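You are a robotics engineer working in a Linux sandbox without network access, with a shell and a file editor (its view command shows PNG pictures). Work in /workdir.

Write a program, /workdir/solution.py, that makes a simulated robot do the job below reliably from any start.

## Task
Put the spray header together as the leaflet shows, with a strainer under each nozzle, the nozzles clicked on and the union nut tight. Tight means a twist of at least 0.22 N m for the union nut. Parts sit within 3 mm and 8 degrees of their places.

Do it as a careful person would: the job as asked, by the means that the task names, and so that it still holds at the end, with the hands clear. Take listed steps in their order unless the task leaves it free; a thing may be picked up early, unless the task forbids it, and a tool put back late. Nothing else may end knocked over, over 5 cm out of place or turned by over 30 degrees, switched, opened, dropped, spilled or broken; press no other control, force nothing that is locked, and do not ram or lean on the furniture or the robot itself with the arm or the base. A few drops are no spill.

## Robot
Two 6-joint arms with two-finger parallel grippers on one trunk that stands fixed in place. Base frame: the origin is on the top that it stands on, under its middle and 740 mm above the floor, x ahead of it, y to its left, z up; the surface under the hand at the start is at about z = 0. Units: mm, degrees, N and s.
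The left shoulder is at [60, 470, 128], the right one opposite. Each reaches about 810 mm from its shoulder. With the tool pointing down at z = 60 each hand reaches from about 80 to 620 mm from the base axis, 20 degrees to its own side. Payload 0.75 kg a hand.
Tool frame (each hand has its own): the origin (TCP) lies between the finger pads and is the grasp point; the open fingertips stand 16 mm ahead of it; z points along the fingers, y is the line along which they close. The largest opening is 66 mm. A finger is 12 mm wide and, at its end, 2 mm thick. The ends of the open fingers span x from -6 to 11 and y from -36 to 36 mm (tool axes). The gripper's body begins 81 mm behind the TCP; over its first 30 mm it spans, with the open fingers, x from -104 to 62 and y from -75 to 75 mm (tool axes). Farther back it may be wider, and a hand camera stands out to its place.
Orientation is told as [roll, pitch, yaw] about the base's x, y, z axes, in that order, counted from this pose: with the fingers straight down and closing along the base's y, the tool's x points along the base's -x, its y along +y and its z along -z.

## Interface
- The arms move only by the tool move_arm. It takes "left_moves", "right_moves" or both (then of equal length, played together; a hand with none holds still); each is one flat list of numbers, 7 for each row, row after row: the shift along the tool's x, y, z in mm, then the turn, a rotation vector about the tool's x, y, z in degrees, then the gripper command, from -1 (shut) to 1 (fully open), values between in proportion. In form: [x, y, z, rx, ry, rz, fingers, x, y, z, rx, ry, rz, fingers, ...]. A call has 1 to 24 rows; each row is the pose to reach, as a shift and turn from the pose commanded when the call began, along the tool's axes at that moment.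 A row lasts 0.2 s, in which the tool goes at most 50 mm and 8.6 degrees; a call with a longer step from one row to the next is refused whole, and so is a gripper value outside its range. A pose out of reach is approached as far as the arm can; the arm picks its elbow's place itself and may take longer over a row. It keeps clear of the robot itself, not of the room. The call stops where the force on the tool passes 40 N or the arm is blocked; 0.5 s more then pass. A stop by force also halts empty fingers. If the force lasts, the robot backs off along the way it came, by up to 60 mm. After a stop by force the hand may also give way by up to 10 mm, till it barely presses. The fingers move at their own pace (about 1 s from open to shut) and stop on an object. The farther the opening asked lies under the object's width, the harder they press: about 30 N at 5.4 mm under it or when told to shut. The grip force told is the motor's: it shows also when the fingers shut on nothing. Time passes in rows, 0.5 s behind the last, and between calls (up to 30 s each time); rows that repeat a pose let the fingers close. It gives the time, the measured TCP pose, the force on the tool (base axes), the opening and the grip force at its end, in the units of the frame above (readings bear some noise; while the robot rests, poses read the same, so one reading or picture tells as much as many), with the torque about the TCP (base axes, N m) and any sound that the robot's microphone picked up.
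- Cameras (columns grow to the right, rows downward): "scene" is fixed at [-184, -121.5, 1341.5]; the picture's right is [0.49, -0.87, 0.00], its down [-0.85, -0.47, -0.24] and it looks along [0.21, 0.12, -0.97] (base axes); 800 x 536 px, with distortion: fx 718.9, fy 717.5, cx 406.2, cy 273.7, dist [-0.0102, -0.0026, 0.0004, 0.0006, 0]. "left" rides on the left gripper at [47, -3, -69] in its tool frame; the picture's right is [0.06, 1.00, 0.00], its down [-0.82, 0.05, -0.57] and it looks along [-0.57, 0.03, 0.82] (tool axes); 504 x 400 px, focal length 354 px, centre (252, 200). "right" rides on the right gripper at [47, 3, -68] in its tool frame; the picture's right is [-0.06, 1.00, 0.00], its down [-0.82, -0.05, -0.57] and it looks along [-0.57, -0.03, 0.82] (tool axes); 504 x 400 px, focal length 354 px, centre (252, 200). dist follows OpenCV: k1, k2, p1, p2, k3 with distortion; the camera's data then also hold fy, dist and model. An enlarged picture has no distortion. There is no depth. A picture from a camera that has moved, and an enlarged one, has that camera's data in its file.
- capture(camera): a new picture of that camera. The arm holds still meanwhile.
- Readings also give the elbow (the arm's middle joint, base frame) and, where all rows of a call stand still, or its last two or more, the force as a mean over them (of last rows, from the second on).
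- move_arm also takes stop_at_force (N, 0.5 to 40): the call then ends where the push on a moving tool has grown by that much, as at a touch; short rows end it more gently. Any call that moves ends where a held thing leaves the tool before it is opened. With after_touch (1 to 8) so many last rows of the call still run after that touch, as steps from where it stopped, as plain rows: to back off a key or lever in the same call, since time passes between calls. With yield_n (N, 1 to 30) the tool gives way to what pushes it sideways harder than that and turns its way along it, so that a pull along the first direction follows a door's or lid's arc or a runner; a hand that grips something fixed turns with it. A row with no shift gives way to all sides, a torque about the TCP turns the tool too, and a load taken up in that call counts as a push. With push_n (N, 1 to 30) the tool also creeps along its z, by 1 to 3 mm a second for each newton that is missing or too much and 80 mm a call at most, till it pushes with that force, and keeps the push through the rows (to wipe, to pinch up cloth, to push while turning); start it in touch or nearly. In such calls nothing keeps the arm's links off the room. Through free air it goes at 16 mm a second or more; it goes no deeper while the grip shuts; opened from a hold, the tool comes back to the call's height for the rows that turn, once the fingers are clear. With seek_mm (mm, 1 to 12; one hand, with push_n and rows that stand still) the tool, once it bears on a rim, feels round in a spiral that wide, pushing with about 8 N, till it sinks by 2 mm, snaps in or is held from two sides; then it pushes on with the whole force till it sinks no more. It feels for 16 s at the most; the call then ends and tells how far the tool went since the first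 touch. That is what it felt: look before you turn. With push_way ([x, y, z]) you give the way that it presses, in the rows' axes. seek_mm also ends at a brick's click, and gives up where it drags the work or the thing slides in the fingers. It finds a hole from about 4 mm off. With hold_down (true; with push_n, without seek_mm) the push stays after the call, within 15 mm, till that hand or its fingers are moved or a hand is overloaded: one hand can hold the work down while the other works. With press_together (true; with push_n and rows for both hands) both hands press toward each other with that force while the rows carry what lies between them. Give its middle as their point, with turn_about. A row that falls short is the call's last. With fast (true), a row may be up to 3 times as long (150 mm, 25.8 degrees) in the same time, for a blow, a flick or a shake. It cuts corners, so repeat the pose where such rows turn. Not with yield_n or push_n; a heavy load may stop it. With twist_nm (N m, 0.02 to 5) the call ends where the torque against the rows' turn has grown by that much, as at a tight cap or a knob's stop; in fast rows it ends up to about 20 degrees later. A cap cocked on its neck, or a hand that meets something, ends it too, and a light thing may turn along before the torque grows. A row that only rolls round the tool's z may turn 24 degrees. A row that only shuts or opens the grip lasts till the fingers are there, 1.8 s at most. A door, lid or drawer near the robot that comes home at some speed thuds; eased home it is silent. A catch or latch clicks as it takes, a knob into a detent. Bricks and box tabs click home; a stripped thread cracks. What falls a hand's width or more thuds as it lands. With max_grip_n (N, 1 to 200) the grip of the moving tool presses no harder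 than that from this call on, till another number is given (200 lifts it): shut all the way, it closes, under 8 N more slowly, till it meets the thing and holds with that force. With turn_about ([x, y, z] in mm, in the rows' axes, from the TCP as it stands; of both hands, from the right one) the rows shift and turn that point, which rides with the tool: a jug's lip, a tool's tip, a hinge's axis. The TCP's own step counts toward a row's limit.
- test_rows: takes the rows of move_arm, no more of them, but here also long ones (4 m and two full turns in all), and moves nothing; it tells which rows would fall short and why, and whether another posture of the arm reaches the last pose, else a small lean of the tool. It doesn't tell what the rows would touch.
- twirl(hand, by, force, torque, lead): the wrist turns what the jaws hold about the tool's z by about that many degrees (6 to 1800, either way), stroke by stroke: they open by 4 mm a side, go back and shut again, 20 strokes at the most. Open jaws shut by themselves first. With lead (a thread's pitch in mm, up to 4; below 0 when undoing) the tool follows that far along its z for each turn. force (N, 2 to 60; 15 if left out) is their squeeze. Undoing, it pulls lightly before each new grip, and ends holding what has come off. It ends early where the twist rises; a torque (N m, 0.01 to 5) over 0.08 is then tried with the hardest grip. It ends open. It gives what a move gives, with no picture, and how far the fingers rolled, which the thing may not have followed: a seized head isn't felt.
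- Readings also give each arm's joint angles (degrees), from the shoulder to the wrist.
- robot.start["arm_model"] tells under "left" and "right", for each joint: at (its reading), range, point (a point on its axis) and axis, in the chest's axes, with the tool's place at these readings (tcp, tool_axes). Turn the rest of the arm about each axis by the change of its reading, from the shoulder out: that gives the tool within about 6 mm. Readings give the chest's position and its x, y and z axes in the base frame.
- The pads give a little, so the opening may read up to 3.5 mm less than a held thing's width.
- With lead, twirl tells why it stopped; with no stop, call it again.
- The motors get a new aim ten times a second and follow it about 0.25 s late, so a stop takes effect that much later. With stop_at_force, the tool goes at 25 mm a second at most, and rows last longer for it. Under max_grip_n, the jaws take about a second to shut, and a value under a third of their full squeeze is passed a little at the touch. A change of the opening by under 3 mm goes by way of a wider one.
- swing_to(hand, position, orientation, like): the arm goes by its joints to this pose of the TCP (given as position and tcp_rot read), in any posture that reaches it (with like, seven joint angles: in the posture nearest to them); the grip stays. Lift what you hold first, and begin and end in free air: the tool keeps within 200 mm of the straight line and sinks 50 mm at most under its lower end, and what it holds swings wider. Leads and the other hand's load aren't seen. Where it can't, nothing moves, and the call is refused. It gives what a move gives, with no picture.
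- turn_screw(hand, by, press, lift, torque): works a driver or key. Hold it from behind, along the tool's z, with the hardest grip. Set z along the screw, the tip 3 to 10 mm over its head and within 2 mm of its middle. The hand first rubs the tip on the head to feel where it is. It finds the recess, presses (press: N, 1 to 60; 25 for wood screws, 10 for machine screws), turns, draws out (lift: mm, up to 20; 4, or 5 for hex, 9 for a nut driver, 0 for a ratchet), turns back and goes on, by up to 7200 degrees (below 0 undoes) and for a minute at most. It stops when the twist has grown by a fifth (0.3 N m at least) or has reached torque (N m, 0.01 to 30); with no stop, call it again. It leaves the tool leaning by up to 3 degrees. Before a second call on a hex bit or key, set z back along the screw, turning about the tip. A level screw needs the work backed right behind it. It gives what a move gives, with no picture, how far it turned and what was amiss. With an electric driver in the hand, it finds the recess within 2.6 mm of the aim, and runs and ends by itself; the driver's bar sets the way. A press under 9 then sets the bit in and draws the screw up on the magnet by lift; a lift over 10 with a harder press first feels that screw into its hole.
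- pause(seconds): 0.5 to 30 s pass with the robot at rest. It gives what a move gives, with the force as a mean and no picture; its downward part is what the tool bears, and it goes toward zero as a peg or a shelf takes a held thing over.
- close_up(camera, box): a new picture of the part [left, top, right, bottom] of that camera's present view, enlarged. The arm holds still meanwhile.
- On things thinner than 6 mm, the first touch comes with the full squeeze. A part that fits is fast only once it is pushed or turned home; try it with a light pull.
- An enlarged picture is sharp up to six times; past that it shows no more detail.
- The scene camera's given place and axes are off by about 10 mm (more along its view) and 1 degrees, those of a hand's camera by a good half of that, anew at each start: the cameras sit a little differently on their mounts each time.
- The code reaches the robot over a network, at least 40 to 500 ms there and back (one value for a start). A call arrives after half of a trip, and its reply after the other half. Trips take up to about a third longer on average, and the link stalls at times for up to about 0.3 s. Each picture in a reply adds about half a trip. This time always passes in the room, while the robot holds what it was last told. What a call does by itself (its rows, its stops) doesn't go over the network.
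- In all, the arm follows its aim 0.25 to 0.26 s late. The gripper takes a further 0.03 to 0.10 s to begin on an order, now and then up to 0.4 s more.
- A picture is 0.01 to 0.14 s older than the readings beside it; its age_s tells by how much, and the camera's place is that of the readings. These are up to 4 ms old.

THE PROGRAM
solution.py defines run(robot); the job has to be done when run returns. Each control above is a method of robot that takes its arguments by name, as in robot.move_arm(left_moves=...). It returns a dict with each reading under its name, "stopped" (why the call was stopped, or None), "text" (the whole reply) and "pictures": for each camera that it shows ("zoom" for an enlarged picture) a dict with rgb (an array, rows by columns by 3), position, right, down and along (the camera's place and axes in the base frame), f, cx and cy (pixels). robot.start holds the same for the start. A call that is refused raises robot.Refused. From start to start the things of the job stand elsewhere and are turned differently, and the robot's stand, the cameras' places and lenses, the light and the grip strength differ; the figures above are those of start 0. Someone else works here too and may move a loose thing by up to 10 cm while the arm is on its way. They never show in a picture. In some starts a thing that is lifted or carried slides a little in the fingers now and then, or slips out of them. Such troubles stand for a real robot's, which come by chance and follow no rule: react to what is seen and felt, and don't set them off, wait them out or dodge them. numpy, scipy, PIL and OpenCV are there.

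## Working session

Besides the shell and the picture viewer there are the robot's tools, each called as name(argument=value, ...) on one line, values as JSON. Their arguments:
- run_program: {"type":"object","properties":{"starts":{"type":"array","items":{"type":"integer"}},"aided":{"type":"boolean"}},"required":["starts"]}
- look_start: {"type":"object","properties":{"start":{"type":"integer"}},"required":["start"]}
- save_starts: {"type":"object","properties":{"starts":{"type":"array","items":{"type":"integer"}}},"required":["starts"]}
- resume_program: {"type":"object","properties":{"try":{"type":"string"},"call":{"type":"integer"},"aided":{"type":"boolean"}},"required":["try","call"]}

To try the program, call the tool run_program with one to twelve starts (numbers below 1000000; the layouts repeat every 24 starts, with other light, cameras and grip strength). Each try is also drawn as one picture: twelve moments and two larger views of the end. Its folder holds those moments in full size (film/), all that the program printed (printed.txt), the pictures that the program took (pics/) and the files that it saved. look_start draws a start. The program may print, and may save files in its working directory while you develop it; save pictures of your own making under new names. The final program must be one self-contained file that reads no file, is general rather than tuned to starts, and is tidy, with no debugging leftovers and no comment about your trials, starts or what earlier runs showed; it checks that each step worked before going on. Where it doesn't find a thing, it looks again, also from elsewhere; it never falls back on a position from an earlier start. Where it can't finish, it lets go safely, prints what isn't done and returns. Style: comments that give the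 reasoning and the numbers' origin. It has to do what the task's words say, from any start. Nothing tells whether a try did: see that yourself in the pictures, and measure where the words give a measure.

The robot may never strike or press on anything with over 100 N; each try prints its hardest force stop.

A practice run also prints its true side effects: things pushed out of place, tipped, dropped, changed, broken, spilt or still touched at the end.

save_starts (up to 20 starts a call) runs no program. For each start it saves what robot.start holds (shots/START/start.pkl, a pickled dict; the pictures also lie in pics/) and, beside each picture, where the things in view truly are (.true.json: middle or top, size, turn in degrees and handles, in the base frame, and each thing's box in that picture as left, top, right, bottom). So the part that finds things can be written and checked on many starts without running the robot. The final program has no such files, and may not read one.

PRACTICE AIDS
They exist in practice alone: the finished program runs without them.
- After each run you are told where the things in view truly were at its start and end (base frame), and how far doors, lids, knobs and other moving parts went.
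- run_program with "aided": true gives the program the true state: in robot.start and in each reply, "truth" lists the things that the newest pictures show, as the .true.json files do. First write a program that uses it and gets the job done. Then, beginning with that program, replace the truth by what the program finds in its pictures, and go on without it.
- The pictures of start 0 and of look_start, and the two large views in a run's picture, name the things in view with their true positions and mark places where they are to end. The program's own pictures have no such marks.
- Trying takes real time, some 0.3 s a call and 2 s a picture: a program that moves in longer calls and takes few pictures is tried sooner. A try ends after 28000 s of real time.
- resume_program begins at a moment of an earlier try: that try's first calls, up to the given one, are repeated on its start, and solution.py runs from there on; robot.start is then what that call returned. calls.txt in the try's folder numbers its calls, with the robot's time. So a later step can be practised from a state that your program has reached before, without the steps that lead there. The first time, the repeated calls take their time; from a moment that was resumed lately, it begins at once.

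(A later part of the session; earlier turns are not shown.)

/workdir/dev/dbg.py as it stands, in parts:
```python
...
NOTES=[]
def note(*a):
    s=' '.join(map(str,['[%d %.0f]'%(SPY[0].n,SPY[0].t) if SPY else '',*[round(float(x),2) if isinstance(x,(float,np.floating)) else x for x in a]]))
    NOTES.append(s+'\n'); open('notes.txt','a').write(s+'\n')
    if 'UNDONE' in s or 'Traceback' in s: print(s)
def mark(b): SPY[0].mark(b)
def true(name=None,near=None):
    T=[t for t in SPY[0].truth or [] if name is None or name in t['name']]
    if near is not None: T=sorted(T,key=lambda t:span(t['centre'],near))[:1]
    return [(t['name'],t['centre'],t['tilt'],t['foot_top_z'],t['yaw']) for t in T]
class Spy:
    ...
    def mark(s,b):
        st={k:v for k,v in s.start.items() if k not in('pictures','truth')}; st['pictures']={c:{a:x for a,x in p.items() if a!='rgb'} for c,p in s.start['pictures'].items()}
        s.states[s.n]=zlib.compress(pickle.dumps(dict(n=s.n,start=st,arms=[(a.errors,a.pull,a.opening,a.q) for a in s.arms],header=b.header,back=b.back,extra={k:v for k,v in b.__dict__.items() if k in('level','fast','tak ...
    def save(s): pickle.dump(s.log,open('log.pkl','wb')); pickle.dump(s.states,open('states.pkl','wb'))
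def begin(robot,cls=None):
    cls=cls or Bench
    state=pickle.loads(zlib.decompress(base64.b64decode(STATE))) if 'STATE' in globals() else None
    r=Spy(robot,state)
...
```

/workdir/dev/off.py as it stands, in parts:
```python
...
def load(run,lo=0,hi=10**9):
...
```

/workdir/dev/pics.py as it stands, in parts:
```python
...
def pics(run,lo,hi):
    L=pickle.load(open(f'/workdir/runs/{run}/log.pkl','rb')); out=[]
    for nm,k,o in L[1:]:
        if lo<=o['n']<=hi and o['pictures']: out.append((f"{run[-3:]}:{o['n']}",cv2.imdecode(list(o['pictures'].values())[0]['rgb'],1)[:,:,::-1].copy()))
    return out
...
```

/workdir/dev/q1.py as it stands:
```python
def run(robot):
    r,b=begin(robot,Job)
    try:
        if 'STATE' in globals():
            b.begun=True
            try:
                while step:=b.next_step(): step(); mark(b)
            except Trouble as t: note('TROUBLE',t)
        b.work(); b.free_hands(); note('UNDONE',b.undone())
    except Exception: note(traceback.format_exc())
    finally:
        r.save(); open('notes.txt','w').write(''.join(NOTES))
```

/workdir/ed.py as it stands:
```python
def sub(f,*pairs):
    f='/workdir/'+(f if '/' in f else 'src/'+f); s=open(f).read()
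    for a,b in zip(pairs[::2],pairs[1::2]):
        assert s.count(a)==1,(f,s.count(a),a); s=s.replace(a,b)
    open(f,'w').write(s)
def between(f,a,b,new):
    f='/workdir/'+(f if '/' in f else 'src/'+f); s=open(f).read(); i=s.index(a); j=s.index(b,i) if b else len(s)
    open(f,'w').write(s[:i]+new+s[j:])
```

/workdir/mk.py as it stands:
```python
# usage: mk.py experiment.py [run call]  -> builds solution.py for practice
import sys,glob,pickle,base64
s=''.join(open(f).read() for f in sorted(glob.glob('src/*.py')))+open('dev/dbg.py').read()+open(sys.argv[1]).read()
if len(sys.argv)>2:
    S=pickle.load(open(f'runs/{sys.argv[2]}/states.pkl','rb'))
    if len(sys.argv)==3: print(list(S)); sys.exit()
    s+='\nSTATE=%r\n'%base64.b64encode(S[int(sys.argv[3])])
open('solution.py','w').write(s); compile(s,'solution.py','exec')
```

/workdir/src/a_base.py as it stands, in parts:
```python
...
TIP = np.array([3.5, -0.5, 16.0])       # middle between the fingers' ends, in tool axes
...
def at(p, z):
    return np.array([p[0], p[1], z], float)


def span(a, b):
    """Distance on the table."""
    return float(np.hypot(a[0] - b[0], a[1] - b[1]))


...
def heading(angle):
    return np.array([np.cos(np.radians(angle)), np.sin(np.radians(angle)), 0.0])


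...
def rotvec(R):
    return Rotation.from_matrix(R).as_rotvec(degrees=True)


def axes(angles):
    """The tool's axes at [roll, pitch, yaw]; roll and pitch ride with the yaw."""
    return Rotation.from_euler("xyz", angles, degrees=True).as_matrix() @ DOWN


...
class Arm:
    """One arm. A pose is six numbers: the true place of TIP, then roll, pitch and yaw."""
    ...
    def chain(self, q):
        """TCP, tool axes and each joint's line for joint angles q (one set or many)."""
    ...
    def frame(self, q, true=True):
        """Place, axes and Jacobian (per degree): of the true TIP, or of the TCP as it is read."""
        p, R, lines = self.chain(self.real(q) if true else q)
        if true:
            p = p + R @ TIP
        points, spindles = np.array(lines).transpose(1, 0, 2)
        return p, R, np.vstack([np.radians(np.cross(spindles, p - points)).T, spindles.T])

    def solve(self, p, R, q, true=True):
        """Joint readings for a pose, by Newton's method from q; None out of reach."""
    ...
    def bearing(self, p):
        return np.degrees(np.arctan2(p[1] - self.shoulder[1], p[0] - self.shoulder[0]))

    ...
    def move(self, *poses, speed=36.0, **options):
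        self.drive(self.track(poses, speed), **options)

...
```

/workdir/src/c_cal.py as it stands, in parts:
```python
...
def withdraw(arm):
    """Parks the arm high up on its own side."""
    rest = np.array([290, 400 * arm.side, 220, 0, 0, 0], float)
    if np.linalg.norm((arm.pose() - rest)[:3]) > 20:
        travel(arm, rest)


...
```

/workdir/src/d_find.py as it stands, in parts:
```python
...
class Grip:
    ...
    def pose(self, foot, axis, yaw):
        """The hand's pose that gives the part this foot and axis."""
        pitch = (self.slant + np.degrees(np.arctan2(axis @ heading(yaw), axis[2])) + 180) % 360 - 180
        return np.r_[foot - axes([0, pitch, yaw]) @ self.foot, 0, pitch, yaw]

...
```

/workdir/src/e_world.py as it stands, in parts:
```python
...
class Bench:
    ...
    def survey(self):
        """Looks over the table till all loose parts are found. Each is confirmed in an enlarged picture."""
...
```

```bash
cd /workdir && ls shots | tr '\n' ' '; python3 - <<'E'
import json,glob,numpy as np,os
for s in range(24):
    T=[]
    for f in glob.glob(f'/workdir/shots/{s}/**/*.true.json',recursive=True):
        j=json.load(open(f)); T+= j if isinstance(j,list) else j.get('things',j.get('truth',[]))
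    P={(t['name'],*t['centre'][:2]) for t in T if 'jet strainer' in t['name'] or 'nozzle' in t['name']}
    L=sorted(round(np.hypot(p[1]-60,p[2]-470)) for p in P)[:5]; R=sorted(round(np.hypot(p[1]-60,p[2]+470)) for p in P)[:2]
    print(s,len(P),L,R)
E
cat > dev/x_body.py <<'E'
def run(robot):
    import re
    a=Arm(robot,'left'); out=[]
    P,R,_=a.chain(a.q)
    for b in (-20,-45,-70,-100):
        for rel in (-30,-20,-10,0,10,20,30):
          for pitch in (-12,0,12,22,30,38):
            for z in (12,25,40,60):
                rs=np.r_[280,np.arange(180,20,-6)][:24]
                rows=[]
                Rg=axes([0,pitch,b+rel])
                for r in rs:
                    p=at(a.shoulder+r*heading(b),z)-Rg@TIP
                    rows+=list((p-P)@R)+list(rotvec(R.T@Rg))+[27/33-1]
                try: o=robot.test_rows(left_moves=[float(x) for x in rows]); t=o['text']
                except robot.Refused as e: t='REF '+str(e)
                out.append((27,b,rel,pitch,z,t))
    pickle.dump(out,open('body.pkl','wb'))
E
python3 mk.py dev/x_body.py
```

```text
0 1 10 11 12 13 14 15 16 17 18 19 2 20 21 22 23 3 4 5 6 7 8 9 0 12 [158, 161, 168, 174, 202] [254, 280]
1 12 [153, 166, 196, 207, 240] [196, 372]
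2 12 [124, 129, 134, 148, 168] [267, 361]
3 12 [223, 244, 264, 272, 282] [289, 322]
4 12 [293, 295, 305, 319, 336] [134, 174]
5 12 [120, 151, 156, 182, 196] [246, 332]
6 12 [157, 163, 200, 206, 244] [235, 318]
7 12 [182, 195, 225, 236, 269] [221, 378]
8 12 [206, 240, 240, 269, 276] [214, 292]
9 12 [149, 149, 161, 163, 193] [257, 307]
10 12 [337, 365, 371, 397, 399] [162, 192]
11 12 [178, 208, 214, 240, 242] [323, 356]
12 12 [135, 151, 177, 190, 221] [200, 318]
13 12 [141, 157, 183, 184, 196] [276, 363]
14 12 [154, 166, 190, 198, 208] [252, 335]
15 12 [149, 166, 192, 205, 235] [225, 342]
16 12 [132, 155, 174, 184, 191] [218, 394]
17 12 [204, 232, 242, 265, 266] [267, 324]
18 12 [134, 164, 171, 195, 211] [259, 379]
19 12 [124, 138, 165, 167, 178] [274, 335]
20 12 [124, 155, 161, 186, 201] [254, 330]
21 12 [158, 172, 202, 213, 245] [287, 289]
22 12 [132, 150, 174, 189, 217] [244, 360]
23 12 [212, 241, 249, 274, 275] [225, 321]
```

run_program(starts=[0], aided=true)

```text
start 0: the program ran to its end; ended at 46 s after 672 calls; force stops 0; side effects: none; picture: runs/034_start0/film.png
truly, at the start (base frame, mm): spray header middle [203.0, 62.0, 20.0], turned -108.0 degrees; jet strainer middle [61.0, 302.0, 16.0], turned 111.0 degrees; jet strainer middle [103.0, 318.0, 16.0], turned 111.0 degrees; jet strainer middle [144.0, 333.0, 16.0], turned 111.0 degrees; jet strainer middle [185.0, 349.0, 16.0], turned 111.0 degrees; jet strainer middle [77.0, 261.0, 16.0], turned 111.0 degrees; jet strainer middle [118.0, 277.0, 16.0], turned 111.0 degrees; jet strainer middle [159.0, 292.0, 16.0], turned 111.0 degrees; jet strainer middle [200.0, 308.0, 16.0], turned 111.0 degrees; flow restrictor middle [337.0, 173.0, 14.0], turned 127.0 degrees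; sealing washer middle [336.0, 129.0, 4.0], turned 87.0 degrees; hose tail middle [352.0, 63.0, 22.0], turned 94.0 degrees; red nozzle middle [148.0, -133.0, 17.0], turned 99.0 degrees; blue nozzle middle [88.0, -191.0, 17.0], turned 85.0 degrees; blue nozzle middle [33.0, -217.0, 17.0], turned 105.0 degrees; red nozzle middle [223.0, -139.0, 17.0], turned 76.0 degrees
truly, at the end (base frame, mm): spray header middle [203.0, 62.0, 20.0], turned -108.0 degrees; jet strainer middle [61.0, 302.0, 16.0], turned 111.0 degrees; jet strainer middle [103.0, 318.0, 16.0], turned 111.0 degrees; jet strainer middle [144.0, 333.0, 16.0], turned 111.0 degrees; jet strainer middle [185.0, 349.0, 16.0], turned 111.0 degrees; jet strainer middle [77.0, 261.0, 16.0], turned 111.0 degrees; jet strainer middle [118.0, 277.0, 16.0], turned 111.0 degrees; jet strainer middle [159.0, 292.0, 16.0], turned 111.0 degrees; jet strainer middle [200.0, 308.0, 16.0], turned 111.0 degrees; flow restrictor middle [337.0, 173.0, 14.0], turned 127.0 degrees; sealing washer middle [336.0, 129.0, 4.0], turned 87.0 degrees; hose tail middle [352.0, 63.0, 22.0], turned 94.0 degrees; red nozzle middle [148.0, -133.0, 17.0], turned 99.0 degrees; blue nozzle middle [88.0, -191.0, 17.0], turned 85.0 degrees; blue nozzle middle [33.0, -217.0, 17.0], turned 105.0 degrees; red nozzle middle [223.0, -139.0, 17.0], turned 76.0 degrees
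```

```bash
cd /workdir && python3 - <<'E'
import pickle,re,numpy as np
B=pickle.load(open('runs/034_start0/body.pkl','rb'))
D={}
rs=np.r_[280,np.arange(180,20,-6)]
for op,b,rel,pitch,z,t in B:
    m=re.search(r"\(row (\d+): (.*?); short by ([\d.]+)",t)
    D[b,rel,pitch,z]=(f"{rs[int(m[1])-1]+float(m[3]):4.0f}{' ' if 'body' in m[2] else 'o'}" if m else '   - ')
for pitch in (-12,0,12,22,30,38):
    print('pitch',pitch,' bearing -20,-45,-70,-100; rel=-30..30')
    for z in (12,25,40,60): print(f'{z:3}',' | '.join(''.join(D[b,r,pitch,z] for r in range(-30,31,10)) for b in(-20,-45,-70,-100)))
E
```

```text
pitch -12  bearing -20,-45,-70,-100; rel=-30..30
 12  172  162  154  146  144  153  162  |  164  156  147  145  154  161  172  |  162  155  156  161  162  164  168  |  172  166  173  177  179  178  171 
 25  170  160  151  143  144  153  160  |  163  153  143  142  152  160  170  |  162  154  145  140  149  158  168  |  171  162  154  146  139  150  159 
 40  156  146  139  132  131  140  147  |  147  138  131  131  139  146  156  |  150  142  133  128  135  146  154  |  160  149  142  134  127  136  145 
 60  145  138  132  124  121  129  135  |  137  130  122  122  131  137  146  |  139  133  125  121  127  136  142  |  147  140  132  125  118  126  135 
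pitch 0  bearing -20,-45,-70,-100; rel=-30..30
 12  158  148  141  133  132  141  148  |  150  140  131  131  140  148  157  |  150  141  131  129  137  147  156  |  159  148  141  132  123  134  144 
 25  153  143  135  126  128  138  146  |  142  133  124  125  134  141  152  |  149  140  130  123  131  141  151  |  157  147  138  130  122  133  141 
 40  146  137  129  122  121  130  138  |  136  127  120  121  129  136  145  |  140  132  121  118  125  135  144  |  147  137  129  122  115  124  132 
 60  141  132  126  119  115  123  129  |  131  124  116  118  126  131  140  |  132  125  117  115  121  130  137  |  141  133  126  119  113  120  127 
pitch 12  bearing -20,-45,-70,-100; rel=-30..30
 12  144  133  125  118  116  127  137  |  132  123  114  116  124  132  142  |  138  127  117  115  122  132  142  |  143  132  125  117  109  119  128 
 25  138  128  121  114  113  123  133  |  126  120  112  114  121  128  137  |  135  126  115  111  117  127  138  |  141  130  122  114  108  114  123 
 40  137  129  122  116  112  121  129  |  126  120  113  115  122  129  135  |  129  121  112  111  118  126  136  |  136  127  121  115  109  114  121 
 60  136  129  123  116  112  119  126  |  127  120  114  115  122  129  135  |  126  119  112  112  118  125  132  |  135  127  121  115  109  115  122 
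pitch 22  bearing -20,-45,-70,-100; rel=-30..30
 12  132  124  117  110  106  115  126  |  121  114  107  109  116  122  132  |  125  114  108  107  114  121  131  |  131  123  116  110  104  108  117 
 25  133  126  120  113  108  115  123  |  124  118  111  113  119  126  132  |  124  116  110  110  116  122  129  |  131  125  119  113  107  111  118 
 40  134  128  122  115  112  118  126  |  126  120  113  115  121  128  135  |  122  117  111  112  118  124  129  |  133  127  121  115  109  114  121 
 60  135  128  123  116  110  118  126  |  126  120  114  115  122  129  135  |  122  117  111  111  118  124  131  |  133  127  121  115  109  114  121 
pitch 30  bearing -20,-45,-70,-100; rel=-30..30
 12  127  121  114  107  103  110  118  |  119  111  104  106  112  119  128  |  119  111  104  103  110  118  126  |  127  119  303  305  298  103  112 
 25  131  125  119  112  107  114  122  |  123  117  111  112  118  125  131  |  120  114  108  109  115  122  128  |  131  124  118  294  293  110  118 
 40  134  128  121  115  111  117  126  |  127  119  114  114  121  128  134  |  121  117  111  111  118  124  129  |  133  127  121  114  109  113  121 
 60  134  128  122  116  110  118  125  |  127  120  113  114  121  128  134  |  122  117  111  111  118  124  129  |  133  127  121  115  109  114  121 
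pitch 38  bearing -20,-45,-70,-100; rel=-30..30
 12  124  117  110  104  100  107  114  |  114  107  101  103  109  117  125  |  116  109  101  101  107  115  122  |  124  116  318  317  303  292  108 
 25  130  124  118  112  106  114  121  |  123  116  110  111  118  125  131  |  120  114  108  108  114  120  126  |  129  123  318  315  303  284  117 
 40  132  126  120  115  110  118  125  |  126  119  113  114  121  127  134  |  121  116  110  111  117  123  129  |  132  127  303  306  300  284  120 
 60  133  127  121  115  111  118  125  |  126  120  113  114  121  127  134  |  122  116  111  111  117  123  129  |  132  127  121  289  290  114  121 
```

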